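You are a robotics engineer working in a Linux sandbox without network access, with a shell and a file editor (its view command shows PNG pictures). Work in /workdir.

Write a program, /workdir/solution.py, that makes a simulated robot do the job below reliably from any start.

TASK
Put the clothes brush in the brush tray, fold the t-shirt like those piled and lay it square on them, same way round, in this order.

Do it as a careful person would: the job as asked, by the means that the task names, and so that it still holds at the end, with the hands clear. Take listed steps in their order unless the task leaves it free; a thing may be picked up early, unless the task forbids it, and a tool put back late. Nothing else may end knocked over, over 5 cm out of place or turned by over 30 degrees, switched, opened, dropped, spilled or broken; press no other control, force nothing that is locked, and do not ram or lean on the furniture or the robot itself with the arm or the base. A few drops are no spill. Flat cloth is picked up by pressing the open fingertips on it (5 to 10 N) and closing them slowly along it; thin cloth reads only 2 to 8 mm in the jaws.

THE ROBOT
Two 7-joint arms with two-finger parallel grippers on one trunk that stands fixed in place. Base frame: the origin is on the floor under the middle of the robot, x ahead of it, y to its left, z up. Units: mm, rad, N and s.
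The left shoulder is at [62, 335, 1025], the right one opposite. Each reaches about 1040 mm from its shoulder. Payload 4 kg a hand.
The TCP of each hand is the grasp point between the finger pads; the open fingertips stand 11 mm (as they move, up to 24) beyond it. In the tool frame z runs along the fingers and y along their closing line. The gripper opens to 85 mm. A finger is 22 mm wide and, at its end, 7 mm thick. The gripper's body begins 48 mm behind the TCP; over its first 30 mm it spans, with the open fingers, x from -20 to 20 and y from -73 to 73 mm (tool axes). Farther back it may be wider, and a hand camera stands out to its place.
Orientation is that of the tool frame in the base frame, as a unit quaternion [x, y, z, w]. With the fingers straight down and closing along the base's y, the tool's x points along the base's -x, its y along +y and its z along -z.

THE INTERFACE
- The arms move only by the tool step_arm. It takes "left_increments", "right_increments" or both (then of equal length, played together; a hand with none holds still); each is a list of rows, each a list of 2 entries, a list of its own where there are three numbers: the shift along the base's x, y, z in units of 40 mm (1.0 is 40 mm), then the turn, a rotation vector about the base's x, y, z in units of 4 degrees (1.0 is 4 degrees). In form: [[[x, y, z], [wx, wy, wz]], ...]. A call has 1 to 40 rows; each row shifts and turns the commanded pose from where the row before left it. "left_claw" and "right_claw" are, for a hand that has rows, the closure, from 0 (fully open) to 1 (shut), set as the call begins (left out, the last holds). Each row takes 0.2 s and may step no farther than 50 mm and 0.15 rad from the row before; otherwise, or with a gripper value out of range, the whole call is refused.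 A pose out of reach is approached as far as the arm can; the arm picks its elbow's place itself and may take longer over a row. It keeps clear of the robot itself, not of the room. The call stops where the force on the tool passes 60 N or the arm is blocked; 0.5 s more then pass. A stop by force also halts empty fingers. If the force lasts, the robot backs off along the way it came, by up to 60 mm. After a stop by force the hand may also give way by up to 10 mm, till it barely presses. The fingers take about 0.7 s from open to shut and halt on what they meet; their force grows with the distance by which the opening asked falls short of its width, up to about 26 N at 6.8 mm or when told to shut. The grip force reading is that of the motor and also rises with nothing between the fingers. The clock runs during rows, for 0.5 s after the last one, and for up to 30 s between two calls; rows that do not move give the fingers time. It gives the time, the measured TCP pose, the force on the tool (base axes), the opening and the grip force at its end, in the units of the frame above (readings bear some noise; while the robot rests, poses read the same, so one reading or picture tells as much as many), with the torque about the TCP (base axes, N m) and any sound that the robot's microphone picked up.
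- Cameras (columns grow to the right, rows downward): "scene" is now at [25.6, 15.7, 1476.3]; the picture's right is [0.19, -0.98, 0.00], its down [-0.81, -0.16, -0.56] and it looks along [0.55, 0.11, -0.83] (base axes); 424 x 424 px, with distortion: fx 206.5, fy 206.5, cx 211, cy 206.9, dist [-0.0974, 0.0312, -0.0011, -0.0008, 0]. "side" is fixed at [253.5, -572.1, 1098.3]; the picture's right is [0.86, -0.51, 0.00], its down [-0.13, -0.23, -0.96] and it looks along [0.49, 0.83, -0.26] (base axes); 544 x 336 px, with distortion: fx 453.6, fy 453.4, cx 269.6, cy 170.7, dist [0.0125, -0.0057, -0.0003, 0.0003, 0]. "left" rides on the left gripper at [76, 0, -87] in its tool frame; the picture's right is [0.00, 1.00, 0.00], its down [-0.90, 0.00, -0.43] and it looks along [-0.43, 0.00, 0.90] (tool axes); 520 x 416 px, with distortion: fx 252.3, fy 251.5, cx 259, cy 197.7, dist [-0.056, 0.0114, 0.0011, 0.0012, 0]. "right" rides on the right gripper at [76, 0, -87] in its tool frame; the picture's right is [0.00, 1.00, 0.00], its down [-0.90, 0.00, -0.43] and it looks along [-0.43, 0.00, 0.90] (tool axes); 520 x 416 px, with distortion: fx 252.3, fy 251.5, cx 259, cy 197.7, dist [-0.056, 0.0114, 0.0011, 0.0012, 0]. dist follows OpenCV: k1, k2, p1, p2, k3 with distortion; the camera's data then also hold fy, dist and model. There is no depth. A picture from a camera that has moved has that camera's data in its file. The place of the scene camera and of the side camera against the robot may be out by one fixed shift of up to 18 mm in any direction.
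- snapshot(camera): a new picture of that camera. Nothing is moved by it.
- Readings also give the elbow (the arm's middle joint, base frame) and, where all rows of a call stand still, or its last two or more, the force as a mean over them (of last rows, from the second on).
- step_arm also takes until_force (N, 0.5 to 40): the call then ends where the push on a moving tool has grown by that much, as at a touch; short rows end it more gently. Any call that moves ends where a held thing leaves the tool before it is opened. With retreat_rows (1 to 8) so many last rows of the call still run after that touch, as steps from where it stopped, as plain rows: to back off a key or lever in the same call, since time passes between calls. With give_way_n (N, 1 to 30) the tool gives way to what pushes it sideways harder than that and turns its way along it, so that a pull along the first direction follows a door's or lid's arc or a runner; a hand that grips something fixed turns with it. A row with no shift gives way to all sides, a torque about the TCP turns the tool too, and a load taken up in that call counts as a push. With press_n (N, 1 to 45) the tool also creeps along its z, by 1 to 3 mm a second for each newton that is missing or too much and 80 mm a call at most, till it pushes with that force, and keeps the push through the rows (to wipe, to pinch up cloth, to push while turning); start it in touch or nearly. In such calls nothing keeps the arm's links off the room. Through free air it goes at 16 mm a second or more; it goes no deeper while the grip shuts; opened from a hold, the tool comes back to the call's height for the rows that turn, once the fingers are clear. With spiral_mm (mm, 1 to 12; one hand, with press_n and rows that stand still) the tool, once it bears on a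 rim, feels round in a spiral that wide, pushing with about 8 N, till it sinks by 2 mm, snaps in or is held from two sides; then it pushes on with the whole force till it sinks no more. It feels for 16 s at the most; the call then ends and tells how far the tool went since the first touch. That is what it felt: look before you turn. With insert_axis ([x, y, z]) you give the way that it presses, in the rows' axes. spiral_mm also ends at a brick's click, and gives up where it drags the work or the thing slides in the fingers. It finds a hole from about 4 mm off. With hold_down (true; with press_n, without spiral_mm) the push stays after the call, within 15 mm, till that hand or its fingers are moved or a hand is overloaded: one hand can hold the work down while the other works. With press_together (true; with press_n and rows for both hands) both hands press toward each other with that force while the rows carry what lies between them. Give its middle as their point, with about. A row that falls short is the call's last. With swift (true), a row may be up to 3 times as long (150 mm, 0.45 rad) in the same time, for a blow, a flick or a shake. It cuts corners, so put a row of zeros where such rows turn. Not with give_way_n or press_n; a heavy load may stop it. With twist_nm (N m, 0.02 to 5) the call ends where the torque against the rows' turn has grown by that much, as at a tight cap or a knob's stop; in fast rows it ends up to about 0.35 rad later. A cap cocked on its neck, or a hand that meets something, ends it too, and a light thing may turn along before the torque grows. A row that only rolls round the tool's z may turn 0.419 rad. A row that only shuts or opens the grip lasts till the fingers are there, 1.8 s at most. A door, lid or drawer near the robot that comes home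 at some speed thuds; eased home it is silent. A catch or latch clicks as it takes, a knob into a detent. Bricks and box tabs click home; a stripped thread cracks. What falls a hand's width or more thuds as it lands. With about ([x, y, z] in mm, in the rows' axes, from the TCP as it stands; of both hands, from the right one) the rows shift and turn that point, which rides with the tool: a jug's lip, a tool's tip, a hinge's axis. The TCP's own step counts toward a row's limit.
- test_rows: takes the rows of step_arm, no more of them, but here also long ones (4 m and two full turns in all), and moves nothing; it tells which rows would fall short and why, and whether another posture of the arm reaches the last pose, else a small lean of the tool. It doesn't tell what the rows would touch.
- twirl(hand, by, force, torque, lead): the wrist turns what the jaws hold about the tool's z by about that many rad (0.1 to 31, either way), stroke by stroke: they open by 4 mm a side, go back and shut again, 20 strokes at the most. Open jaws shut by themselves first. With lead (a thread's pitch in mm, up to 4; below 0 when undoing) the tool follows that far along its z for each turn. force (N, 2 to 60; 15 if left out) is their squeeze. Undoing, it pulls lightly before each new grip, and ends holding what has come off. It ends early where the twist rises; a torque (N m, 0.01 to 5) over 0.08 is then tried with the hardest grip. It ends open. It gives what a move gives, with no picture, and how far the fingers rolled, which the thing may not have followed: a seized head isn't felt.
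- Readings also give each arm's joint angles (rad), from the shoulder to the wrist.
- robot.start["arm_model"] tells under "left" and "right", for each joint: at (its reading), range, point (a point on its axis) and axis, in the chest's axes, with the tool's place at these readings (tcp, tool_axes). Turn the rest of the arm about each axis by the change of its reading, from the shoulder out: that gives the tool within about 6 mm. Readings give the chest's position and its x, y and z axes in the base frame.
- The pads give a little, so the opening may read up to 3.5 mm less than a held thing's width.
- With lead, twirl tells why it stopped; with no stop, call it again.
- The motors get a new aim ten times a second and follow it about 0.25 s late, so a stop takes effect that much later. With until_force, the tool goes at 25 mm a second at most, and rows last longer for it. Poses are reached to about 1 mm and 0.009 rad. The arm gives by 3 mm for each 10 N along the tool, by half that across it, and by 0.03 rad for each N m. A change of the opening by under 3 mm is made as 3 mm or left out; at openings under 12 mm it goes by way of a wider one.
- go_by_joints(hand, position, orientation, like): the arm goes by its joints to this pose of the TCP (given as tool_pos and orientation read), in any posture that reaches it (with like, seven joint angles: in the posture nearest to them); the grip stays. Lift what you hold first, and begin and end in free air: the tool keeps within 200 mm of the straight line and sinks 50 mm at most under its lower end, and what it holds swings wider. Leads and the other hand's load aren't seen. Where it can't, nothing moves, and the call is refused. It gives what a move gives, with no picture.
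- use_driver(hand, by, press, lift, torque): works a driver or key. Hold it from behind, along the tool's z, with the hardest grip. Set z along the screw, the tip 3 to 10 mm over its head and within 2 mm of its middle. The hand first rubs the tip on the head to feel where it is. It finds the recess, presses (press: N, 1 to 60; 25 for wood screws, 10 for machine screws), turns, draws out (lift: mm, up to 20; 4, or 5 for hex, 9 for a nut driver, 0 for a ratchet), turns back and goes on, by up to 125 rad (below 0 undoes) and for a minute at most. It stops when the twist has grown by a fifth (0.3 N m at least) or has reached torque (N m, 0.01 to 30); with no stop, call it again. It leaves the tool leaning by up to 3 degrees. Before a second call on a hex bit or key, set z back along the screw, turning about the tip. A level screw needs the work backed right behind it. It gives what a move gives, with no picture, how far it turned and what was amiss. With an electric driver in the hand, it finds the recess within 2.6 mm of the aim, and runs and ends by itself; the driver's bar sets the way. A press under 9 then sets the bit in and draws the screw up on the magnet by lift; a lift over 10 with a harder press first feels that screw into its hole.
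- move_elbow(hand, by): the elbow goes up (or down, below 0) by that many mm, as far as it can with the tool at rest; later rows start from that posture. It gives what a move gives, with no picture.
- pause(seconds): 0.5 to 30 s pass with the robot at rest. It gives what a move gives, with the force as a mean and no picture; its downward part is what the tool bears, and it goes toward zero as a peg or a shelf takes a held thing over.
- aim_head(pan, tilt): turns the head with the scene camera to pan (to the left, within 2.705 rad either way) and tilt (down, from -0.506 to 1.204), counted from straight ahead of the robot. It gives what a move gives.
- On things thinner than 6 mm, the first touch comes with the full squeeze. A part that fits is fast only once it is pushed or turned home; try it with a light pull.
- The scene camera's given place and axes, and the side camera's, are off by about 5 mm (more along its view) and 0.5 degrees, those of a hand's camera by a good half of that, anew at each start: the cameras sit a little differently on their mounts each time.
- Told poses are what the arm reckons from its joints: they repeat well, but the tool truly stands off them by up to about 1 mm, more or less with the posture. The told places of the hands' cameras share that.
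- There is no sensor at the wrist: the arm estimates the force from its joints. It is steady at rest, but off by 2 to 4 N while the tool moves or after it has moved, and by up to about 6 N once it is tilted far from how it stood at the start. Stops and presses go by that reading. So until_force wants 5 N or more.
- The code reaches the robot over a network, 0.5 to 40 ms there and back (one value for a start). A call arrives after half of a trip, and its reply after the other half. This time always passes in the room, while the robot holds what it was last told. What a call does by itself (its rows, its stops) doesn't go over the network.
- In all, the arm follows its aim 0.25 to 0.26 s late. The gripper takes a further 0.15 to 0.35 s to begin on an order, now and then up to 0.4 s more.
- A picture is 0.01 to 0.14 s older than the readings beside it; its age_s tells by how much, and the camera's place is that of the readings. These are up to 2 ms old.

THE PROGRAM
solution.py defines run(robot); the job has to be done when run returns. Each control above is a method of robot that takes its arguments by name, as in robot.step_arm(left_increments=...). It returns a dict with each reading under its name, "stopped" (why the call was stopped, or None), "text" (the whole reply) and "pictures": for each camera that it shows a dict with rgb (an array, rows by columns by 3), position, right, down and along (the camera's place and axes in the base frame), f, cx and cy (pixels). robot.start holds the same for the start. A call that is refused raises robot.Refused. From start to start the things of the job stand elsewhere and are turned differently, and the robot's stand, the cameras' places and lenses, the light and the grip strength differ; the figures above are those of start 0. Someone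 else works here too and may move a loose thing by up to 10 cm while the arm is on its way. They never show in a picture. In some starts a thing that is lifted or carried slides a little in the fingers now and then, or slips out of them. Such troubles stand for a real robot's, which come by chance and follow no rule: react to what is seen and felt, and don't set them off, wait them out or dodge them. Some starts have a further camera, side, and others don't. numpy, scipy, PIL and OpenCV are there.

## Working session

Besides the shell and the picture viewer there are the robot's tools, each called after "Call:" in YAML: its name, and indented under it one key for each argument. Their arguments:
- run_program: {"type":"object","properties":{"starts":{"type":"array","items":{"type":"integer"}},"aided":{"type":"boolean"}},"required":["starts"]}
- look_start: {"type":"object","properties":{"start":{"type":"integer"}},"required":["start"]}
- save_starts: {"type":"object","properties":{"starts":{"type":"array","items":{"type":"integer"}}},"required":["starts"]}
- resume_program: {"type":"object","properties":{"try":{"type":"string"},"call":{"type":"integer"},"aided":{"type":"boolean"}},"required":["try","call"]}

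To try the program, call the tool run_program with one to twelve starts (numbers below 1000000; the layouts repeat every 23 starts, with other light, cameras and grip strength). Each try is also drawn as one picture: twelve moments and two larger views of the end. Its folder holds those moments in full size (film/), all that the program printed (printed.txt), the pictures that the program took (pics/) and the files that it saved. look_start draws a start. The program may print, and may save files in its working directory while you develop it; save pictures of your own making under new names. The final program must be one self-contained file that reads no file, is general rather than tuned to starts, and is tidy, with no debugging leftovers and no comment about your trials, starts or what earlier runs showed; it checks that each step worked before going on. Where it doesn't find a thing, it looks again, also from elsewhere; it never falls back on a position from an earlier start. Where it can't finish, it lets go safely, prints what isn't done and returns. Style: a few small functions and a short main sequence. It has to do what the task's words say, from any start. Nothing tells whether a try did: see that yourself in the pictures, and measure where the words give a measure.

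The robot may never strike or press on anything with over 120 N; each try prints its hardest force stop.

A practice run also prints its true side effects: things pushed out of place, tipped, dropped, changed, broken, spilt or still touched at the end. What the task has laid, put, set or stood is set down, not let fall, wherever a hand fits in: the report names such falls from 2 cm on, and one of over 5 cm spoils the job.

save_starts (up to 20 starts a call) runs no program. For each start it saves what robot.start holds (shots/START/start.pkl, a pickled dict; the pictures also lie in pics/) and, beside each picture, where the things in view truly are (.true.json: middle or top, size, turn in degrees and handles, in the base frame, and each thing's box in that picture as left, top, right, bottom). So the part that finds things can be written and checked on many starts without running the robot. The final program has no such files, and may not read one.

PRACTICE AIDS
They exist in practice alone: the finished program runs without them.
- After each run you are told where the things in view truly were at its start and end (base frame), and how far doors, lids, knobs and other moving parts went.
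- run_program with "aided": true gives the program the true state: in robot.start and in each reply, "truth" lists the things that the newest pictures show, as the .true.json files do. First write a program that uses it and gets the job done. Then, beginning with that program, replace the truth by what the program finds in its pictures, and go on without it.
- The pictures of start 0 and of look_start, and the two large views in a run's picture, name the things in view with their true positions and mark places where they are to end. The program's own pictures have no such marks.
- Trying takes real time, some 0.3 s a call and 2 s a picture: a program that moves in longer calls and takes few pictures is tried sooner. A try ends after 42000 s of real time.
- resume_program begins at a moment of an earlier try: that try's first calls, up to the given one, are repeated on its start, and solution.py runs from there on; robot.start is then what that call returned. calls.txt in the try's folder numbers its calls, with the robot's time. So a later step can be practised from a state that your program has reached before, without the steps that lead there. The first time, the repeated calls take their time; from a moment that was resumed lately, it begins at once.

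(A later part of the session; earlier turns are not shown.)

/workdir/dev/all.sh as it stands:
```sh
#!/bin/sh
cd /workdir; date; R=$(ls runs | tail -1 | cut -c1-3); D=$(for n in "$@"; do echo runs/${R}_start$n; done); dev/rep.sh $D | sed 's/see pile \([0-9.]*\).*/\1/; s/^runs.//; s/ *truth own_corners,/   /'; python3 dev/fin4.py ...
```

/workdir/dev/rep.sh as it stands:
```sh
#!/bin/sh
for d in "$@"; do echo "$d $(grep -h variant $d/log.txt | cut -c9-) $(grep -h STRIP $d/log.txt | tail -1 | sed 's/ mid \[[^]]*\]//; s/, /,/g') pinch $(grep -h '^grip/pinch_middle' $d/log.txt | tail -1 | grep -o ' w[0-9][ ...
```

Call:
run_program:
  starts: [34,37,42,65,14,8,31,19,46,56,41,38]
  aided: true

```text
start 34: the program ran to its end; ended at 173 s after 94 calls; force stops 0; side effects: none; picture: runs/039_start34/film.png
truly, at the start (base frame, mm): clothes brush middle [670.0, -102.0, 754.0], turned -3.0 degrees; brush tray top [715.0, -234.0, 744.0], turned -19.0 degrees; orange camp t-shirt middle [751.0, 144.0, 742.0], its own corners (two of the hem, then the upper outer ends) [[501.0, 282.0, 742.0], [540.0, -49.0, 742.0], [895.0, -94.0, 743.0], [835.0, 408.0, 743.0]], the middle of its top edge [952.0, 167.0, 742.0], 100% lying open; brush tray middle [715.0, -234.0, 754.0], turned -19.0 degrees
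truly, at the end (base frame, mm): clothes brush middle [715.0, -233.0, 758.0], turned -19.0 degrees; brush tray top [715.0, -234.0, 744.0], turned -19.0 degrees; orange camp t-shirt middle [617.0, 510.0, 794.0], its own corners (two of the hem, then the upper outer ends) [[718.0, 502.0, 796.0], [716.0, 475.0, 797.0], [657.0, 565.0, 795.0], [635.0, 435.0, 793.0]], the middle of its top edge [722.0, 493.0, 797.0], 25% lying open; folded camp t-shirt middle [630.0, 507.0, 771.0], turned -103.0 degrees; folded camp t-shirt middle [626.0, 501.0, 750.0], turned -105.0 degrees; brush tray middle [715.0, -234.0, 754.0], turned -19.0 degrees

start 37: the program ran to its end; ended at 176 s after 94 calls; force stops 0; side effects: none; picture: runs/039_start37/film.png
truly, at the start (base frame, mm): clothes brush middle [688.0, -88.0, 754.0], turned 13.0 degrees; brush tray top [720.0, -232.0, 744.0], turned -34.0 degrees; orange camp t-shirt middle [760.0, 140.0, 742.0], its own corners (two of the hem, then the upper outer ends) [[531.0, 310.0, 742.0], [526.0, -23.0, 742.0], [871.0, -114.0, 743.0], [879.0, 391.0, 743.0]], the middle of its top edge [963.0, 137.0, 742.0], 100% lying open; brush tray middle [720.0, -232.0, 754.0], turned -34.0 degrees
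truly, at the end (base frame, mm): clothes brush middle [720.0, -233.0, 758.0], turned -34.0 degrees; brush tray top [720.0, -232.0, 744.0], turned -34.0 degrees; orange camp t-shirt middle [651.0, 525.0, 795.0], its own corners (two of the hem, then the upper outer ends) [[751.0, 533.0, 788.0], [763.0, 529.0, 797.0], [662.0, 570.0, 801.0], [703.0, 469.0, 791.0]], the middle of its top edge [750.0, 554.0, 810.0], 24% lying open; folded camp t-shirt middle [658.0, 522.0, 771.0], turned -86.0 degrees; folded camp t-shirt middle [660.0, 517.0, 750.0], turned -88.0 degrees; brush tray middle [720.0, -232.0, 754.0], turned -34.0 degrees

start 42: the program ran to its end; ended at 175 s after 94 calls; force stops 0; side effects: none; picture: runs/039_start42/film.png
truly, at the start (base frame, mm): clothes brush middle [664.0, -68.0, 754.0], turned 7.0 degrees; brush tray top [720.0, -276.0, 744.0], turned -30.0 degrees; orange camp t-shirt middle [744.0, 150.0, 742.0], its own corners (two of the hem, then the upper outer ends) [[491.0, 281.0, 742.0], [539.0, -48.0, 742.0], [894.0, -84.0, 743.0], [822.0, 416.0, 743.0]], the middle of its top edge [945.0, 179.0, 742.0], 100% lying open; brush tray middle [720.0, -276.0, 754.0], turned -30.0 degrees
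truly, at the end (base frame, mm): clothes brush middle [720.0, -276.0, 758.0], turned -31.0 degrees; brush tray top [720.0, -276.0, 744.0], turned -30.0 degrees; orange camp t-shirt middle [675.0, 539.0, 795.0], its own corners (two of the hem, then the upper outer ends) [[751.0, 609.0, 792.0], [766.0, 580.0, 797.0], [671.0, 608.0, 801.0], [736.0, 496.0, 788.0]], the middle of its top edge [772.0, 586.0, 797.0], 25% lying open; folded camp t-shirt middle [682.0, 546.0, 771.0], turned -58.0 degrees; folded camp t-shirt middle [685.0, 538.0, 750.0], turned -61.0 degrees; brush tray middle [720.0, -276.0, 754.0], turned -30.0 degrees

start 65: the program ran to its end; ended at 174 s after 94 calls; force stops 0; side effects: none; picture: runs/039_start65/film.png
truly, at the start (base frame, mm): clothes brush middle [664.0, -68.0, 754.0], turned 7.0 degrees; brush tray top [720.0, -276.0, 744.0], turned -30.0 degrees; orange camp t-shirt middle [744.0, 150.0, 742.0], its own corners (two of the hem, then the upper outer ends) [[491.0, 281.0, 742.0], [539.0, -48.0, 742.0], [894.0, -84.0, 743.0], [822.0, 416.0, 743.0]], the middle of its top edge [945.0, 179.0, 742.0], 100% lying open; brush tray middle [720.0, -276.0, 754.0], turned -30.0 degrees
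truly, at the end (base frame, mm): clothes brush middle [718.0, -275.0, 758.0], turned -30.0 degrees; brush tray top [720.0, -276.0, 744.0], turned -30.0 degrees; orange camp t-shirt middle [671.0, 546.0, 795.0], its own corners (two of the hem, then the upper outer ends) [[752.0, 606.0, 804.0], [766.0, 589.0, 792.0], [656.0, 614.0, 794.0], [737.0, 509.0, 789.0]], the middle of its top edge [760.0, 609.0, 810.0], 25% lying open; folded camp t-shirt middle [682.0, 546.0, 771.0], turned -58.0 degrees; folded camp t-shirt middle [685.0, 538.0, 750.0], turned -61.0 degrees; brush tray middle [720.0, -276.0, 754.0], turned -30.0 degrees

start 14: the program ran to its end; ended at 180 s after 94 calls; force stops 0; side effects: none; picture: runs/039_start14/film.png
truly, at the start (base frame, mm): clothes brush middle [688.0, -88.0, 754.0], turned 13.0 degrees; brush tray top [720.0, -232.0, 744.0], turned -34.0 degrees; orange camp t-shirt middle [760.0, 140.0, 742.0], its own corners (two of the hem, then the upper outer ends) [[531.0, 310.0, 742.0], [526.0, -23.0, 742.0], [871.0, -114.0, 743.0], [879.0, 391.0, 743.0]], the middle of its top edge [963.0, 137.0, 742.0], 100% lying open; brush tray middle [720.0, -232.0, 754.0], turned -34.0 degrees; folded camp t-shirt middle [658.0, 522.0, 771.0], turned -86.0 degrees; folded camp t-shirt middle [660.0, 517.0, 750.0], turned -88.0 degrees
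truly, at the end (base frame, mm): clothes brush middle [720.0, -232.0, 758.0], turned -33.0 degrees; brush tray top [720.0, -232.0, 744.0], turned -34.0 degrees; orange camp t-shirt middle [642.0, 517.0, 794.0], its own corners (two of the hem, then the upper outer ends) [[734.0, 535.0, 797.0], [738.0, 523.0, 799.0], [677.0, 578.0, 795.0], [675.0, 453.0, 786.0]], the middle of its top edge [752.0, 502.0, 794.0], 25% lying open; folded camp t-shirt middle [658.0, 522.0, 771.0], turned -86.0 degrees; folded camp t-shirt middle [660.0, 517.0, 750.0], turned -88.0 degrees; brush tray middle [720.0, -232.0, 754.0], turned -34.0 degrees

start 8: the program ran to its end; ended at 173 s after 94 calls; force stops 0; side effects: none; picture: runs/039_start8/film.png
truly, at the start (base frame, mm): clothes brush middle [602.0, -40.0, 754.0], turned 12.0 degrees; brush tray top [659.0, -199.0, 744.0], turned -20.0 degrees; orange camp t-shirt middle [733.0, 205.0, 742.0], its own corners (two of the hem, then the upper outer ends) [[489.0, 352.0, 742.0], [516.0, 20.0, 742.0], [869.0, -37.0, 743.0], [827.0, 466.0, 743.0]], the middle of its top edge [935.0, 222.0, 742.0], 100% lying open; brush tray middle [659.0, -199.0, 754.0], turned -20.0 degrees
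truly, at the end (base frame, mm): clothes brush middle [661.0, -199.0, 758.0], turned -20.0 degrees; brush tray top [659.0, -199.0, 744.0], turned -20.0 degrees; orange camp t-shirt middle [668.0, 618.0, 796.0], its own corners (two of the hem, then the upper outer ends) [[766.0, 594.0, 793.0], [778.0, 554.0, 793.0], [694.0, 679.0, 798.0], [689.0, 547.0, 788.0]], the middle of its top edge [771.0, 607.0, 806.0], 24% lying open; folded camp t-shirt middle [676.0, 617.0, 771.0], turned -99.0 degrees; folded camp t-shirt middle [673.0, 608.0, 750.0], turned -102.0 degrees; brush tray middle [659.0, -199.0, 754.0], turned -20.0 degrees

start 31: the program ran to its end; ended at 176 s after 94 calls; force stops 0; side effects: none; picture: runs/039_start31/film.png
truly, at the start (base frame, mm): clothes brush middle [602.0, -40.0, 754.0], turned 12.0 degrees; brush tray top [659.0, -199.0, 744.0], turned -20.0 degrees; orange camp t-shirt middle [733.0, 205.0, 742.0], its own corners (two of the hem, then the upper outer ends) [[489.0, 352.0, 742.0], [516.0, 20.0, 742.0], [869.0, -37.0, 743.0], [827.0, 466.0, 743.0]], the middle of its top edge [935.0, 222.0, 742.0], 100% lying open; brush tray middle [659.0, -199.0, 754.0], turned -20.0 degrees
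truly, at the end (base frame, mm): clothes brush middle [661.0, -199.0, 758.0], turned -19.0 degrees; brush tray top [659.0, -199.0, 744.0], turned -20.0 degrees; orange camp t-shirt middle [661.0, 616.0, 795.0], its own corners (two of the hem, then the upper outer ends) [[752.0, 592.0, 798.0], [765.0, 588.0, 800.0], [701.0, 672.0, 800.0], [676.0, 536.0, 785.0]], the middle of its top edge [766.0, 591.0, 802.0], 24% lying open; folded camp t-shirt middle [676.0, 617.0, 771.0], turned -99.0 degrees; folded camp t-shirt middle [673.0, 608.0, 750.0], turned -102.0 degrees; brush tray middle [659.0, -199.0, 754.0], turned -20.0 degrees

start 19: the program ran to its end; ended at 174 s after 94 calls; force stops 0; side effects: none; picture: runs/039_start19/film.png
truly, at the start (base frame, mm): clothes brush middle [664.0, -68.0, 754.0], turned 7.0 degrees; brush tray top [720.0, -276.0, 744.0], turned -30.0 degrees; orange camp t-shirt middle [744.0, 150.0, 742.0], its own corners (two of the hem, then the upper outer ends) [[491.0, 281.0, 742.0], [539.0, -48.0, 742.0], [894.0, -84.0, 743.0], [822.0, 416.0, 743.0]], the middle of its top edge [945.0, 179.0, 742.0], 100% lying open; brush tray middle [720.0, -276.0, 754.0], turned -30.0 degrees
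truly, at the end (base frame, mm): clothes brush middle [720.0, -276.0, 758.0], turned -31.0 degrees; brush tray top [720.0, -276.0, 744.0], turned -30.0 degrees; orange camp t-shirt middle [670.0, 537.0, 795.0], its own corners (two of the hem, then the upper outer ends) [[756.0, 574.0, 804.0], [777.0, 572.0, 797.0], [667.0, 596.0, 795.0], [735.0, 492.0, 789.0]], the middle of its top edge [758.0, 602.0, 799.0], 25% lying open; folded camp t-shirt middle [682.0, 546.0, 771.0], turned -58.0 degrees; folded camp t-shirt middle [685.0, 538.0, 750.0], turned -61.0 degrees; brush tray middle [720.0, -276.0, 754.0], turned -30.0 degrees

start 46: the program ran to its end; ended at 172 s after 92 calls; force stops 0; side effects: none; picture: runs/039_start46/film.png
truly, at the start (base frame, mm): clothes brush middle [692.0, 77.0, 754.0], turned 13.0 degrees; brush tray top [717.0, -77.0, 744.0], turned 9.0 degrees; orange camp t-shirt middle [704.0, 292.0, 742.0], its own corners (two of the hem, then the upper outer ends) [[441.0, 403.0, 742.0], [515.0, 79.0, 742.0], [872.0, 72.0, 743.0], [759.0, 564.0, 743.0]], the middle of its top edge [901.0, 337.0, 742.0], 100% lying open; folded camp t-shirt middle [538.0, 631.0, 771.0], turned -90.0 degrees; brush tray middle [717.0, -77.0, 754.0], turned 9.0 degrees; folded camp t-shirt middle [537.0, 620.0, 750.0], turned -92.0 degrees
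truly, at the end (base frame, mm): clothes brush middle [717.0, -78.0, 758.0], turned 9.0 degrees; brush tray top [717.0, -77.0, 744.0], turned 9.0 degrees; orange camp t-shirt middle [530.0, 633.0, 794.0], its own corners (two of the hem, then the upper outer ends) [[641.0, 646.0, 800.0], [639.0, 600.0, 795.0], [549.0, 698.0, 797.0], [562.0, 570.0, 789.0]], the middle of its top edge [633.0, 637.0, 813.0], 25% lying open; folded camp t-shirt middle [538.0, 631.0, 771.0], turned -90.0 degrees; folded camp t-shirt middle [537.0, 620.0, 750.0], turned -92.0 degrees; brush tray middle [717.0, -77.0, 754.0], turned 9.0 degrees

start 56: the program ran to its end; ended at 176 s after 92 calls; force stops 0; side effects: none; picture: runs/039_start56/film.png
truly, at the start (base frame, mm): clothes brush middle [693.0, 130.0, 754.0], turned -8.0 degrees; brush tray top [665.0, -57.0, 744.0], turned 47.0 degrees; orange camp t-shirt middle [731.0, 349.0, 742.0], its own corners (two of the hem, then the upper outer ends) [[475.0, 475.0, 742.0], [531.0, 147.0, 742.0], [887.0, 120.0, 743.0], [802.0, 617.0, 743.0]], the middle of its top edge [931.0, 383.0, 742.0], 100% lying open; brush tray middle [665.0, -57.0, 754.0], turned 47.0 degrees
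truly, at the end (base frame, mm): clothes brush middle [667.0, -54.0, 758.0], turned 48.0 degrees; brush tray top [665.0, -57.0, 744.0], turned 47.0 degrees; orange camp t-shirt middle [548.0, 699.0, 794.0], its own corners (two of the hem, then the upper outer ends) [[654.0, 710.0, 793.0], [656.0, 692.0, 792.0], [554.0, 772.0, 799.0], [596.0, 640.0, 793.0]], the middle of its top edge [649.0, 731.0, 796.0], 25% lying open; folded camp t-shirt middle [563.0, 695.0, 771.0], turned -83.0 degrees; folded camp t-shirt middle [563.0, 684.0, 750.0], turned -86.0 degrees; brush tray middle [665.0, -57.0, 754.0], turned 47.0 degrees

start 41: the program ran to its end; ended at 179 s after 92 calls; force stops 0; side effects: none; picture: runs/039_start41/film.png
truly, at the start (base frame, mm): clothes brush middle [625.0, -28.0, 754.0], turned -8.0 degrees; brush tray top [631.0, -175.0, 744.0], turned 39.0 degrees; orange camp t-shirt middle [767.0, 203.0, 742.0], its own corners (two of the hem, then the upper outer ends) [[536.0, 369.0, 742.0], [535.0, 36.0, 742.0], [882.0, -50.0, 743.0], [882.0, 455.0, 743.0]], the middle of its top edge [970.0, 203.0, 742.0], 100% lying open; brush tray middle [631.0, -175.0, 754.0], turned 39.0 degrees
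truly, at the end (base frame, mm): clothes brush middle [632.0, -173.0, 758.0], turned 39.0 degrees; brush tray top [631.0, -175.0, 744.0], turned 39.0 degrees; orange camp t-shirt middle [674.0, 612.0, 796.0], its own corners (two of the hem, then the upper outer ends) [[752.0, 573.0, 793.0], [761.0, 572.0, 792.0], [724.0, 655.0, 800.0], [677.0, 539.0, 789.0]], the middle of its top edge [764.0, 558.0, 795.0], 25% lying open; folded camp t-shirt middle [690.0, 614.0, 771.0], turned -111.0 degrees; folded camp t-shirt middle [685.0, 611.0, 750.0], turned -114.0 degrees; brush tray middle [631.0, -175.0, 754.0], turned 39.0 degrees

start 38: the program ran to its end; ended at 181 s after 92 calls; force stops 0; side effects: none; picture: runs/039_start38/film.png
truly, at the start (base frame, mm): clothes brush middle [589.0, 33.0, 754.0], turned -9.0 degrees; brush tray top [625.0, -151.0, 744.0], turned 23.0 degrees; orange camp t-shirt middle [765.0, 241.0, 742.0], its own corners (two of the hem, then the upper outer ends) [[535.0, 410.0, 742.0], [531.0, 77.0, 742.0], [877.0, -13.0, 743.0], [882.0, 492.0, 743.0]], the middle of its top edge [967.0, 238.0, 742.0], 100% lying open; brush tray middle [625.0, -151.0, 754.0], turned 23.0 degrees
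truly, at the end (base frame, mm): clothes brush middle [626.0, -151.0, 758.0], turned 23.0 degrees; brush tray top [625.0, -151.0, 744.0], turned 23.0 degrees; orange camp t-shirt middle [713.0, 645.0, 795.0], its own corners (two of the hem, then the upper outer ends) [[812.0, 686.0, 796.0], [821.0, 662.0, 792.0], [716.0, 711.0, 800.0], [761.0, 597.0, 791.0]], the middle of its top edge [815.0, 673.0, 795.0], 26% lying open; folded camp t-shirt middle [715.0, 646.0, 771.0], turned -70.0 degrees; folded camp t-shirt middle [717.0, 639.0, 750.0], turned -72.0 degrees; brush tray middle [625.0, -151.0, 754.0], turned 23.0 degrees
```

```bash
/workdir/dev/all.sh 34 37 42 65 14 8 31 19 46 56 41 38
```

```text
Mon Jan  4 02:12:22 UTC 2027
039_start34 34 -   STRIP w [162,163,166,166,165,167,167] u 1 479 logo 1.0 flaps [[2,3,2],[7,-12,2],[351,53,6],[341,-74,1],[428,10,2]] 763.0 pinch  w8.0 
   [[87,15,56],[91,-12,57],[13,63,55],[21,-69,53]] neck,[93,7,57] centre,[-13,0,54] 810.0 0.25   0.83
039_start37 37 -   STRIP w [160,160,161,165,165,169,169] u -2 479 logo 2.1 flaps [[6,-11,2],[-2,-18,2],[344,37,5],[348,-77,1],[427,-7,2]] 765.0 pinch  w8.4 
   [[94,4,48],[105,0,57],[7,48,61],[41,-56,51]] neck,[94,26,70] centre,[-7,3,55] 818.0 0.24   0.77
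039_start42 21 -   STRIP w [161,166,169,171,172,175,177] u -6 445 logo -0.6 flaps [[4,4,2],[3,-10,2],[345,65,5],[341,-74,1],[429,-1,2]] 761.0 pinch  w7.3 
   [[92,17,52],[89,-16,57],[24,58,61],[19,-71,48]] neck,[98,-14,57] centre,[-10,-2,55] 815.0 0.25   0.76
039_start65 65 -   STRIP w [166,167,167,171,169,173,172] u -4 479 logo 3.9 flaps [[3,3,2],[4,-20,2],[346,63,5],[340,-73,1],[430,1,2]] 761.0 pinch  w8.1 
   [[91,14,64],[94,-8,52],[14,71,54],[27,-61,49]] neck,[100,12,70] centre,[-9,6,55] 817.0 0.25   0.76
039_start14 14 -   STRIP w [156,161,164,166,166,168,168] u -1 479 logo 2.2 flaps [[6,-7,2],[5,-13,2],[349,66,5],[339,-76,1],[431,-1,2]] 762.0 pinch  w7.5 
   [[77,8,57],[80,-5,59],[23,55,55],[12,-70,46]] neck,[92,-27,54] centre,[-16,-4,54] 815.0 0.25   0.82
039_start8 8 -   STRIP w [168,169,173,174,171,174,174] u -5 445 logo 3.7 flaps [[6,-2,2],[5,-20,2],[346,64,5],[344,-72,1],[431,1,2]] 761.0 pinch  w8.1 
   [[92,-9,53],[111,-46,53],[8,64,58],[24,-67,48]] neck,[95,5,66] centre,[-8,0,56] 820.0 0.24   0.79
039_start31 31 -   STRIP w [156,155,163,168,165,166,167] u 3 441 logo 3.7 flaps [[12,-9,1],[1,-15,4],[347,65,11],[344,-79,1],[431,-1,2]] 763.0 pinch  w7.4 
   [[79,-13,58],[92,-15,60],[16,58,60],[13,-80,45]] neck,[93,-12,62] centre,[-15,-3,55] 813.0 0.24   0.89
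039_start19 19 -   STRIP w [162,162,164,167,163,167,162] u 3 479 logo 4.1 flaps [[5,0,2],[4,-19,2],[346,54,8],[346,-74,1],[429,13,2]] 766.0 pinch  w9.2 
   [[78,-15,64],[94,-28,57],[14,50,55],[16,-74,49]] neck,[94,7,59] centre,[-15,-1,55] 813.0 0.25   0.87
039_start46 46 -   STRIP w [172,169,169,170,167,172,172] u -1 479 logo 0.5 flaps [[3,3,2],[3,-30,1],[347,64,5],[341,-72,1],[432,-2,2]] 762.0 pinch  w7.2 
   [[103,15,60],[101,-31,55],[11,67,57],[24,-61,49]] neck,[95,6,73] centre,[-8,2,54] 815.0 0.25   0.8
039_start56 56 -   STRIP w [162,164,169,172,167,170,166] u 2 479 logo 3.9 flaps [[6,1,2],[0,-17,2],[342,64,10],[340,-78,1],[429,-2,2]] 762.0 pinch  w8.2 
   [[92,4,53],[92,-14,52],[0,78,59],[26,-59,53]] neck,[90,25,56] centre,[-14,6,54] 812.0 0.25   0.8
039_start41 41 -   STRIP w [163,167,167,170,169,171,172] u 2 438 logo 1.7 flaps [[5,4,2],[0,-27,2],[348,60,5],[346,-68,1],[429,-6,2]] 762.0 pinch  w7.2 
   [[73,-16,53],[81,-14,52],[17,50,60],[15,-75,49]] neck,[89,-26,55] centre,[-14,-8,56] 817.0 0.25   0.84
039_start38 38 -   STRIP w [169,171,173,173,172,173,175] u 1 441 logo 1.8 flaps [[7,13,2],[2,-27,2],[347,63,5],[347,-64,1],[431,-3,2]] 762.0 pinch  w6.7 
   [[105,4,56],[105,-21,52],[23,61,60],[26,-62,51]] neck,[103,-9,55] centre,[-2,0,55] 814.0 0.26   0.77
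```

View /workdir/pics/f.png

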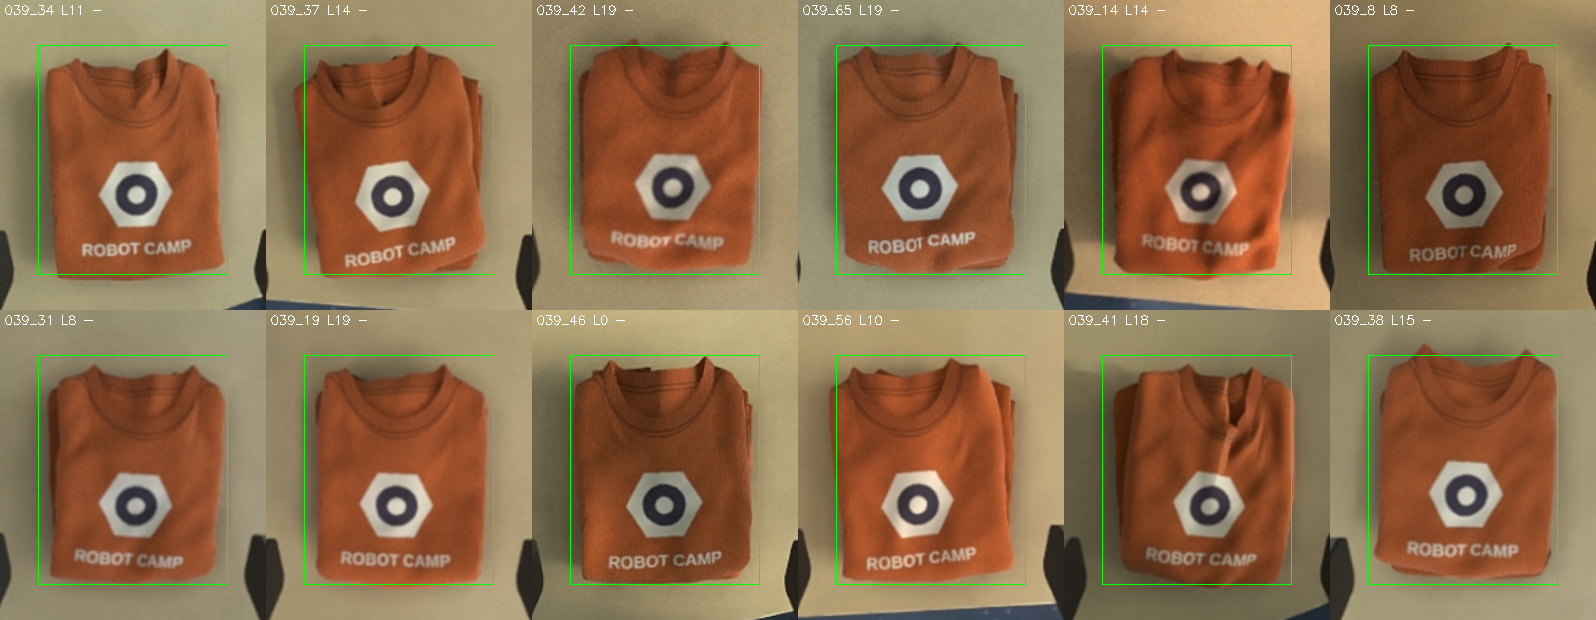

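```bash
cd /workdir && ls && ls src dev && wc -l src/*.py && cat src/a_head.py src/b_see.py
```

```text
dev
looks
pics
runs
shots
solution.py
src
src_bak1
start0
dev:
all.sh
e1.py
e10.py
e11.py
e2.py
e3.py
e4.py
e5.py
e6.py
e7.py
e8.py
e9.py
ease.py
ease2.py
fin.py
fin2.py
fin3.py
fin4.py
flaps.py
hang.py
jr.py
lib.py
look.py
mk.sh
mont.py
piles.py
reach.py
rep.sh
route.py
seq.py
span.py
v1.py
v_dry.py
vis.py
wrap.py
x1.py
x2.py
x3.py

src:
a_head.py
b_see.py
c_move.py
d_brush.py
e_shirt.py
f_main.py
   52 src/a_head.py
   78 src/b_see.py
  152 src/c_move.py
   44 src/d_brush.py
  160 src/e_shirt.py
   30 src/f_main.py
  516 total
"""Put the clothes brush in its tray, fold the t-shirt and lay it on the pile.

Lengths are in mm and angles in degrees. Each thing has a frame on the table:
u runs along it (for a shirt, toward the collar), v to its left, h upward.
"""
from collections import namedtuple
from contextlib import suppress
from functools import partial

import cv2
import numpy as np
from scipy.spatial.transform import Rotation

TABLE_Z = 740.0
HANDS = ("left", "right")
SHOULDER = {"left": np.array([62, 335, 1025]), "right": np.array([62, -335, 1025])}
ROOMY_POSTURE = [0.6, 0.6, 1.0, 1.6, -0.6, 1.0, 0.6]
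WRIST_BEHIND_TCP = 309.5
WRIST_RANGE = (275, 712)
FULL_OPENING = 85


class NotDone(Exception):
    """A step has failed and can't be put right."""


def turn(axis, degrees):
    return Rotation.from_euler(axis, degrees, degrees=True)


class Frame:
    """A place and a heading on the table top."""

    def __init__(self, origin, yaw):
        self.origin = np.array([origin[0], origin[1], TABLE_Z])
        self.yaw = (yaw + 180) % 360 - 180
        self.axes = turn("z", yaw)

    def point(self, u, v=0, h=0):
        return self.origin + np.stack(np.broadcast_arrays(u, v, h), -1) @ self.axes.as_matrix().T

    def local(self, point):
        return self.axes.inv().apply(point - self.origin)

    def distance(self, other):
        return np.linalg.norm(other.origin - self.origin)

    def toward(self, other, share):
        return Frame(self.origin + (other.origin - self.origin) * share,
                     self.yaw + (other.yaw - self.yaw) * share)


# ---------------------------------------------------------------- seeing

# Half of a symmetric outline as (u, v), its height, and the u of the print on it.
Shape = namedtuple("Shape", "name colour half_outline height logo")
BRUSH = Shape("brush", "wood", [(-64, 20), (64, 20)], 24, None)
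TRAY = Shape("tray", "blue", [(-88, 48), (88, 48)], 24, None)
SHIRT = Shape("t-shirt", "cloth", [(0, 166), (262, 166), (249, 203), (338, 257), (403, 146),
                                   (445, 54), (433, 20)], 2, 300)
STRIP = Shape("folded strip", "cloth", [(0, 83), (425, 83), (443, 54), (431, 20)], 6, 300)
PILE = Shape("pile", "cloth", [(-111, 65), (-100, 83), (86, 91), (106, 52), (97, 20)], 31, -33)


def colour_mask(picture, colour):
    """Tell colours by their ratios against the table's, whatever the light."""
    level = np.log(cv2.GaussianBlur(picture["rgb"].astype(np.float32), (0, 0), 0.7) + 4)
    red, yellow = level[..., 0] - level[..., 1], level[..., 1] - level[..., 2]
    table = (abs(red - 0.08) < 0.22) & (yellow > 0.05) & (level[..., 1] > np.median(level[..., 1]))
    if table.any():
        red, yellow = red - np.median(red[table]), yellow - np.median(yellow[table])
    return {"cloth": red > 0.33,
            "wood": (red > 0.12) & (red < 0.38) & (yellow > 0.05),
            "blue": yellow < -0.54}[colour]


def top_view(picture, colour, points):
    """For points in the base frame: 1 where the colour shows, -1 where not, 0 out of view."""
    rays = points - picture["position"]
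    depth = np.maximum(rays @ picture["along"], 1)
    x, y = rays @ picture["right"] / depth, rays @ picture["down"] / depth
    k1, k2, p1, p2, k3 = picture.get("dist", [0] * 5)
    r2 = np.minimum(x * x + y * y, 3)
    radial = 1 + k1 * r2 + k2 * r2 ** 2 + k3 * r2 ** 3
    x, y = (x * radial + 2 * p1 * x * y + p2 * (r2 + 2 * x * x),
            y * radial + 2 * p2 * x * y + p1 * (r2 + 2 * y * y))
    cols = np.where(r2 < 3, picture["f"] * x + picture["cx"], -9)
    rows = np.where(r2 < 3, picture.get("fy", picture["f"]) * y + picture["cy"], -9)
    signs = colour_mask(picture, colour).astype(np.float32) * 2 - 1
    return cv2.remap(signs, cols.astype(np.float32), rows.astype(np.float32), cv2.INTER_LINEAR)


def template(shape, yaw, cell, half):
    """The outline, turned by yaw, as weights: positive just inside it, negative just outside."""
    outline = np.array(shape.half_outline + [(u, -v) for u, v in shape.half_outline[::-1]])
    frame = Frame((0, 0), yaw)

    def pixels(u, v):
        return np.round((frame.point(u, v)[..., 1::-1] / cell + half) * 16).astype(np.int32)

    inside = cv2.fillPoly(np.zeros((2 * half + 1,) * 2, np.uint8), [pixels(*outline.T)], 1, shift=4)
    if shape.logo is not None:
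        cv2.circle(inside, pixels(shape.logo, 0).tolist(), int(35 / cell * 16), 0, -1, shift=4)
    distances = (cv2.distanceTransform(side, cv2.DIST_L2, 5) * cell for side in (inside, 1 - inside))
    inner, outer = (np.minimum(distance, 10) * (distance < 22) for distance in distances)
    return (inner / inner.sum() - outer / outer.sum()) / 2


def best_match(picture, shape, centre, reach, yaws, cell):
    """The best fit (1 is perfect) within reach of centre, and the shape's frame there."""
    half = int((np.linalg.norm(shape.half_outline, axis=1).max() + 25) / cell)
    steps = np.arange(-(reach // cell) - half, reach // cell + half + 1) * cell
    grid = Frame(centre, 0).point(steps[:, None], steps, shape.height)
    view = top_view(picture, shape.colour, grid)
    fits = []
    for yaw in yaws:
        scores = cv2.matchTemplate(view, template(shape, yaw, cell, half), cv2.TM_CCORR)
        _, score, _, (col, row) = cv2.minMaxLoc(scores)
        fits.append((score, Frame(grid[row + half, col + half], yaw)))
    return max(fits, key=lambda fit: fit[0])


def locate(picture, shape, least=0.62):
    """The frame of the shape wherever it shows on the table, or None."""
    span = 90 if shape.logo is None else 180
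    _, rough = best_match(picture, shape, (650, 200), 720, range(-span, span, 6), 6)
    score, frame = best_match(picture, shape, rough.origin, 24, rough.yaw + np.arange(-6, 6.1, 0.5), 1)
    return frame if score > least else None
```

```bash
cd /workdir && cat src/c_move.py src/d_brush.py
```

```text
# ---------------------------------------------------------------- moving

def hand_pose(frame, u, v, h, lean=0, side=0, opening=0):
    """The TCP pose with the fingertips at (u, v, h), pointing by lean toward +u, by side toward +v."""
    axes = frame.axes * turn("x", side) * turn("y", -lean) * turn("x", 180)
    beyond = np.interp(opening, [0, 42, 65, 85], [24, 22.6, 18, 11])
    return frame.point(u, v, h) - axes.apply([0, 0, beyond]), axes


def in_reach(hand, pose):
    wrist = pose[0] - pose[1].apply([0, 0, WRIST_BEHIND_TCP])
    return WRIST_RANGE[0] < np.linalg.norm(wrist - SHOULDER[hand]) < WRIST_RANGE[1]


def first_in_reach(hand, poses):
    for pose in poses:
        if in_reach(hand, pose):
            return pose
    raise NotDone(f"the {hand} hand can't reach its work")


def eased(hand, pose):
    """The pose, swung about the fingertips toward the shoulder as far as the arm needs."""
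    position, axes = pose
    fingers = axes.apply([0, 0, 24])
    axis = np.cross(fingers, position - SHOULDER[hand])
    swings = Rotation.from_rotvec(np.outer(np.arange(0, 1.4, 0.01), axis / np.linalg.norm(axis)))
    return first_in_reach(hand, ((position + fingers - s.apply(fingers), s * axes) for s in swings))


class Arms:
    """Moves the hands through poses and keeps the newest readings."""

    def __init__(self, robot):
        self.robot, self.reading = robot, robot.start
        self.aim = {hand: self.pose(hand) for hand in HANDS}
        self.camera_shift = {hand: np.zeros(3) for hand in HANDS}

    def pose(self, hand):
        return (np.array(self.reading[f"{hand}_tool_pos"], float),
                Rotation.from_quat(self.reading[f"{hand}_orientation"]))

    def opening(self, hand):
        return self.reading[f"{hand}_grip_width"]

    def picture(self, hand):
        picture = dict(self.robot.snapshot(camera=hand)["pictures"][hand])
        picture["position"] = picture["position"] + self.pose(hand)[1].apply(self.camera_shift[hand])
        return picture

    def rows(self, ways, step, turn_step):
        """Rows of step_arm that take the hands together through their lists of poses."""
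        rows, before = {hand: [] for hand in ways}, [self.aim[hand] for hand in ways]
        for poses in zip(*ways.values()):
            legs = [(b[0] - a[0], (b[1] * a[1].inv()).as_rotvec()) for a, b in zip(before, poses)]
            count = 1 + int(max(max(np.linalg.norm(shift) / step, np.linalg.norm(twist) / turn_step)
                                for shift, twist in legs))
            for hand, (shift, twist) in zip(ways, legs):
                rows[hand] += [[(shift / count / 40).tolist(), np.degrees(twist / count / 4).tolist()]] * count
            before = poses
        return rows

    def move(self, ways, step=48, turn_step=0.13, opening=None, checked=True, **options):
        """Move; False if the robot stopped early, at a touch or because it lost what it held."""
        rows = self.rows(ways, step, turn_step)
        if opening is not None:
            options.update({f"{hand}_claw": 1 - opening / FULL_OPENING for hand in ways})
        for first in range(0, max(map(len, rows.values())), 40):
            part = {f"{hand}_increments": rows[hand][first:first + 40] for hand in ways}
            self.reading = self.robot.step_arm(**part, **options)
            if self.reading["stopped"]:
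                break
        checked = checked and not self.reading["stopped"]
        for hand, poses in ways.items():
            miss = np.linalg.norm(self.pose(hand)[0] - poses[-1][0])
            self.aim[hand] = poses[-1] if checked and miss < 8 else self.pose(hand)
        if checked and any(np.linalg.norm(self.aim[hand][0] - ways[hand][-1][0]) > 20 for hand in ways):
            raise NotDone("an arm fell short of its pose")
        return not self.reading["stopped"]

    def swing(self, hand, pose):
        """Go to a pose by the joints, into a posture that leaves them all room to turn."""
        self.reading = self.robot.go_by_joints(hand=hand, position=pose[0].tolist(),
                                               orientation=pose[1].as_quat().tolist(), like=ROOMY_POSTURE)
        self.aim[hand] = self.pose(hand)

    def look_from(self, hand, pose):
        """Take an empty hand to a pose, unwinding its arm if need be, and take a picture."""
        try:
            self.move({hand: [pose]}, opening=FULL_OPENING)
        except NotDone:
            self.swing(hand, pose)
        joints = self.reading[f"{hand}_joint angles"]
        if joints[1] < 0 or max(np.abs(joints[:5:2])) > 2.4:
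            self.swing(hand, pose)
        return self.picture(hand)

    def grip(self, hands, opening, rows=1, **options):
        self.move({hand: [self.aim[hand]] * rows for hand in hands},
                  opening=opening, checked=not options, **options)

    def rise(self, hands, by, step=30, **options):
        """Go straight up. A press leaves the robot's aim too deep, so the pose is read anew."""
        return self.move({hand: [(self.aim[hand][0] + [0, 0, by], self.aim[hand][1])] for hand in hands},
                         step, checked=False, **options)


# ---------------------------------------------------------------- finding

# Where each hand overlooks its side of the table, as (y, heading).
LOOKOUTS = {"left": [(440, 0), (250, 0), (620, 20)], "right": [(-200, 0), (-380, -10), (-150, 35)]}


def lookout_pose(y, heading):
    return hand_pose(Frame((540, y), heading), 0, 0, 370, lean=30)


def close_view(hand, shape, frame, heading):
    """The pose that holds the hand's camera over a thing, or as near to that as the arm gets."""
    middle = frame.point(np.mean([min(shape.half_outline)[0], max(shape.half_outline)[0]]))
    height = 280 if shape.colour == "cloth" else 170
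    spots = (middle + (SHOULDER[hand] - middle) * share for share in np.arange(0, 0.5, 0.01))
    return first_in_reach(hand, (hand_pose(Frame(spot, heading), -45, 0, height, lean=30) for spot in spots))


def find(arms, hand, shape, near=None):
    """Look closely at a thing; if it isn't near its last place, search from the lookouts."""
    lookouts = list(LOOKOUTS[hand])
    for _ in range(8):
        if not near and not lookouts:
            break
        pose = close_view(hand, shape, near, near.yaw) if near else lookout_pose(*lookouts.pop(0))
        seen = locate(arms.look_from(hand, pose), shape)
        if seen and near and seen.distance(near) < 30:
            return seen
        near = seen
    raise NotDone(f"the {shape.name} can't be found")


def calibrate_camera(arms, hand, shape):
    """See a thing under two headings: the mismatch tells how far the camera sits off its place."""
    frame, views = find(arms, hand, shape), []
    for heading in (-35, 65):
        picture = arms.look_from(hand, close_view(hand, shape, frame, heading))
        views.append((locate(picture, shape), turn("z", heading).as_matrix()[:2, :2]))
    (first, first_turn), (second, second_turn) = views
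    if first and second and first.distance(second) < 25:
        shift = second_turn @ np.linalg.solve(second_turn - first_turn, (first.origin - second.origin)[:2])
        arms.camera_shift[hand] = arms.pose(hand)[1].inv().apply([*shift, 0])
    return frame


# ---------------------------------------------------------------- the brush

def brush_pose(frame, h, lean):
    return hand_pose(frame, 0, 0, h, lean)


def pick_brush(arms, brush, lean):
    """Take the brush by its sides, if it still lies there. True if it is in the hand."""
    arms.move({"right": [brush_pose(brush, 90, lean)]})
    seen = locate(arms.picture("right"), BRUSH)
    if not seen or seen.distance(brush) > 8:
        return False
    arms.move({"right": [brush_pose(brush, 55, lean)]}, step=15, opening=62)
    arms.move({"right": [brush_pose(brush, 11, lean)]}, step=10, until_force=8)
    arms.grip(["right"], 0)
    return 22 < arms.opening("right") < 48


def set_brush_down(arms, place, lean):
    """Carry the brush low to a place and lower it till it touches. False if it lands on something high."""
    grasp_z = arms.pose("right")[0][2]
    if arms.rise(["right"], 42) and arms.move({"right": [brush_pose(place, 53, lean)]}, step=30):
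        arms.move({"right": [brush_pose(place, 9, lean)]}, step=5, until_force=5)
        return arms.pose("right")[0][2] < grasp_z + 20
    return True


def stow_brush(arms):
    tray, brush = calibrate_camera(arms, "right", TRAY), None
    for _ in range(6):
        brush = find(arms, "right", BRUSH, brush or tray)
        tray = find(arms, "right", TRAY, tray)
        if all(abs(tray.local(brush.point([-60, 60]))).max(0) < [80, 30, 1]):
            arms.move({"right": [lookout_pose(*LOOKOUTS["right"][0])]})
            return
        lean = next((a for a in range(15, 45)
                     if all(in_reach("right", brush_pose(f, 90, a)) for f in (brush, tray))), 45)
        if pick_brush(arms, brush, lean) and not set_brush_down(arms, tray, lean):
            set_brush_down(arms, brush, lean)
        arms.grip(["right"], 50)
        arms.rise(["right"], 80)
    raise NotDone("the brush doesn't stay in its tray")
```

```bash
cd /workdir && cat src/e_shirt.py src/f_main.py
```

```text
# ---------------------------------------------------------------- the t-shirt

SIDE_FOLD = (87, 86)    # from the middle line to the side folds, at the shoulder and at the hem
HALF_FOLD = 215         # from the hem to the cross fold
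BITE = 42               # how much cloth the fingers gather for a side fold
# The hands' way as they trail the hanging shirt's left side over the table and then lay its front
# back over that: (v, h) at the shoulder, (v, h) at the hem, tilt.
SIDE_LAY = [((-125, 338), (-125, 335), -22), ((-40, 245), (-45, 240), -12), ((150, 160), (134, 160), 10),
            ((90, 165), (90, 160), 10), ((60, 133), (65, 128), 10), ((17, 60), (16, 59), 0),
            ((-54, 12), (-53, 12), 0)]
# The fingers gather the strip twice: first into a ridge across its width, then into the jaws.
GATHERS = [(64, 42, 20), (64, 42, 0)]
HANG_HEIGHT = 168
# The hand's way as it draws the hanging strip onto the pile from behind: u, h.
PILE_LAY = [(110, 168), (75, 153), (44, 122), (8, 100), (-54, 60)]


def holds_cloth(arms, hands):
    return all(1 < arms.opening(hand) < 20 for hand in hands)


def carry(arms, ways, step, turn_step=0.13):
    if not (arms.move(ways, step, turn_step) and holds_cloth(arms, ways)):
        raise NotDone("the t-shirt has left the fingers or caught on something")


def on_side_fold(places, stretch=0):
    """Ways for both hands, the left at the shirt's shoulder and the right at its hem."""
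    ways = {hand: [] for hand in HANDS}
    for frame, shoulder, hem, tilt in places:
        ways["left"].append(eased("left", hand_pose(frame, 403 + stretch, shoulder[0], shoulder[1] + 3, 44, tilt)))
        ways["right"].append(eased("right", hand_pose(frame, 25 - stretch, hem[0], hem[1] + 2.5, 35, tilt)))
    return ways


def over_side_fold(shirt, h, inward=0, tilt=0):
    return shirt, (inward - SIDE_FOLD[0], h), (inward - SIDE_FOLD[1], h), tilt


def pinch_side(arms, shirt):
    """Take the open shirt up at both ends of its right side fold; returns its frame."""
    def hover(h, **options):
        arms.move(on_side_fold([over_side_fold(shirt, h)]), **options)

    for _ in range(4):
        shirt = find(arms, "left", SHIRT, shirt)
        hover(150)
        seen = locate(arms.picture("right"), SHIRT, least=0.5)
        if seen and seen.distance(shirt) < 15:
            hover(40, opening=BITE)
            hover(5, step=20)
            arms.grip(HANDS, 0, rows=2, press_n=7)
            hover(60, step=30, checked=False)
            if holds_cloth(arms, HANDS):
                return shirt
            hover(8, step=20)
            arms.grip(HANDS, BITE)
            hover(150)
        arms.move({"right": [lookout_pose(*LOOKOUTS["right"][0])]}, opening=FULL_OPENING)
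    raise NotDone("the t-shirt can't be picked up")


def fold_sides(arms, shirt):
    """Let the shirt hang from one side fold and lay it down so that both sides come under it."""
    shirt = pinch_side(arms, shirt)
    middle = Frame(shirt.point(180), shirt.yaw + 62)
    strip = Frame(middle.point(-224), middle.yaw)
    carry(arms, on_side_fold(over_side_fold(shirt.toward(strip, k), 60 + 285 * k, -40 * k, -24 * k)
                             for k in np.arange(1, 9) / 8), step=48)
    carry(arms, on_side_fold([(strip, *place) for place in SIDE_LAY], stretch=2), step=28)
    arms.grip(HANDS, 25)
    arms.move(on_side_fold([over_side_fold(strip, 20, 4, -5), over_side_fold(strip, 120, -11, -20)], 2), step=30)
    arms.move({"left": [close_view("left", STRIP, strip, strip.yaw)],
               "right": [hand_pose(Frame((560, -170), 62), 0, 0, 290, lean=70)]},
              opening=FULL_OPENING, checked=False)
    return strip


def on_cross_fold(point, yaw, h, tilt=0):
    """The left hand's pose on a level cross fold of a strip heading yaw, tilted about that fold."""
    tilts = sorted(range(95), key=lambda t: abs(t - tilt))
    return first_in_reach("left", (hand_pose(Frame(point, yaw - 90), 0, 0, h, side=t) for t in tilts))


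def pat_down(arms, frame, spots, h):
    """Press the cloth lightly down to h at each (u, v), so that its folds stay flat."""
    arms.move({"left": [on_cross_fold(frame.point(*spot), frame.yaw, h + lift)
                        for spot in spots for lift in (52, 16, 4, 0, 0, 52)]}, step=40, opening=32)


def pinch_middle(arms, strip):
    """Take the strip up through all its layers where it is to be folded across; returns its frame."""
    for _ in range(3):
        strip = find(arms, "left", STRIP, strip)
        above = partial(on_cross_fold, strip.point(HALF_FOLD), strip.yaw)
        arms.move({"left": [above(100), above(35)]})
        for openings in GATHERS:
            position, axes = above(8)
            arms.move({"left": [(position + axes.apply([0, 0, 13]), axes)]}, step=15)
            for opening in openings:
                arms.grip(["left"], opening, rows=1 if opening else 2, press_n=7)
            arms.move({"left": [above(40 if opening else 50)]}, step=25, checked=False)
            if opening:
                arms.grip(["left"], FULL_OPENING)
        if holds_cloth(arms, ["left"]):
            return strip
        arms.grip(["left"], FULL_OPENING)
        arms.rise(["left"], 50)
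    raise NotDone("the t-shirt can't be picked up for its cross fold")


def follow_pile(pile, earlier, now):
    """The pile's frame, shifted if two pictures from one place show that it has been moved."""
    steps = np.arange(-260, 261, 4)
    old, new = (top_view(picture, "cloth", pile.point(steps[:, None], steps, PILE.height))
                for picture in (earlier, now))
    col, row = cv2.minMaxLoc(cv2.matchTemplate(new, old[30:-30, 30:-30], cv2.TM_CCORR))[3]
    moved = Frame(pile.point((row - 30) * 4, (col - 30) * 4), pile.yaw)
    return moved if moved.distance(pile) > 15 else pile


def fold_onto_pile(arms, strip, pile):
    """Let the strip hang double, draw it onto the pile from behind and let go at the near edge."""
    earlier = arms.picture("right")
    strip = pinch_middle(arms, strip)
    fold = strip.point(HALF_FOLD)
    carry(arms, {"left": [on_cross_fold(fold, strip.yaw, HANG_HEIGHT + 5)]}, step=25)
    carry(arms, {"left": [on_cross_fold(fold, pile.yaw, HANG_HEIGHT + 5)]}, step=25, turn_step=0.08)

    def over_pile(u, h, tilt=50, v=0):
        return on_cross_fold(pile.point(u, v), pile.yaw, h, tilt)

    u, v, _ = pile.local(fold)
    carry(arms, {"left": [over_pile(max(u + 40, 150), HANG_HEIGHT, v=0.85 * v)] + [over_pile(175, HANG_HEIGHT)] * 4},
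          step=26, turn_step=0.09)
    pile = follow_pile(pile, earlier, arms.picture("right"))
    carry(arms, {"left": [over_pile(*place) for place in PILE_LAY[:-1]]}, step=22)
    carry(arms, {"left": [over_pile(*PILE_LAY[-1])]}, step=22)
    position, axes = arms.aim["left"]
    arms.move({"left": [(position + axes.apply([0, -20, 0]), axes)] * 3}, step=6, opening=55)
    arms.move({"left": [over_pile(-120, 118, 38), over_pile(-100, 220, 15)]}, step=35)
    return pile


def smooth_top(arms, pile):
    """Stroke the chest outward from its middle with the opening fingers."""
    lean = next((a for a in range(60) if in_reach("left", hand_pose(pile, 50, 0, 130, a))), 60)
    arms.move({"left": [hand_pose(pile, 50, 0, h, lean) for h in (130, 70, 55)]}, step=30, opening=24)
    for opening in (45, 65, 85):
        arms.move({"left": [hand_pose(pile, 50, 0, 55, lean, opening=opening)] * 2}, opening=opening)
    arms.move({"left": [hand_pose(pile, 50, 0, 130, lean)]}, step=30)
    pat_down(arms, pile, [(60, 72), (-5, 72), (-70, 70), (-72, 0), (-70, -70), (-5, -72), (60, -72)], 51)


def check_pile(arms, pile):
    top = locate(arms.look_from("left", close_view("left", PILE, pile, pile.yaw)), PILE)
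    if not top or top.distance(pile) > 20 or abs(top.yaw - pile.yaw) > 10:
        raise NotDone("the t-shirt doesn't lie square on the pile")


# ---------------------------------------------------------------- the job

def let_go(arms):
    """Set down whatever is held, open the hands and lift them clear."""
    holding = [hand for hand in HANDS if arms.reading[f"{hand}_grip_force"] > 3 and arms.opening(hand) > 1]
    if holding:
        drop = min(arms.aim[hand][0][2] for hand in holding) - TABLE_Z - 35
        arms.rise(holding, -max(drop, 0), step=10, until_force=6)
        arms.grip(holding, 55)
    for hand in HANDS:
        arms.rise([hand], max(TABLE_Z + 220 - arms.aim[hand][0][2], 0))


def run(robot):
    arms = Arms(robot)
    try:
        for hand in ("right", "left"):
            arms.swing(hand, lookout_pose(*LOOKOUTS[hand][0]))
        stow_brush(arms)
        shirt = locate(arms.picture("left"), SHIRT)
        pile = calibrate_camera(arms, "left", PILE)
        strip = fold_sides(arms, shirt)
        pile = find(arms, "left", PILE, pile)
        pile = fold_onto_pile(arms, strip, pile)
        smooth_top(arms, pile)
        check_pile(arms, pile)
    except (NotDone, robot.Refused) as trouble:
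        print(f"Not done: {trouble}")
        with suppress(NotDone, robot.Refused):
            let_go(arms)
```

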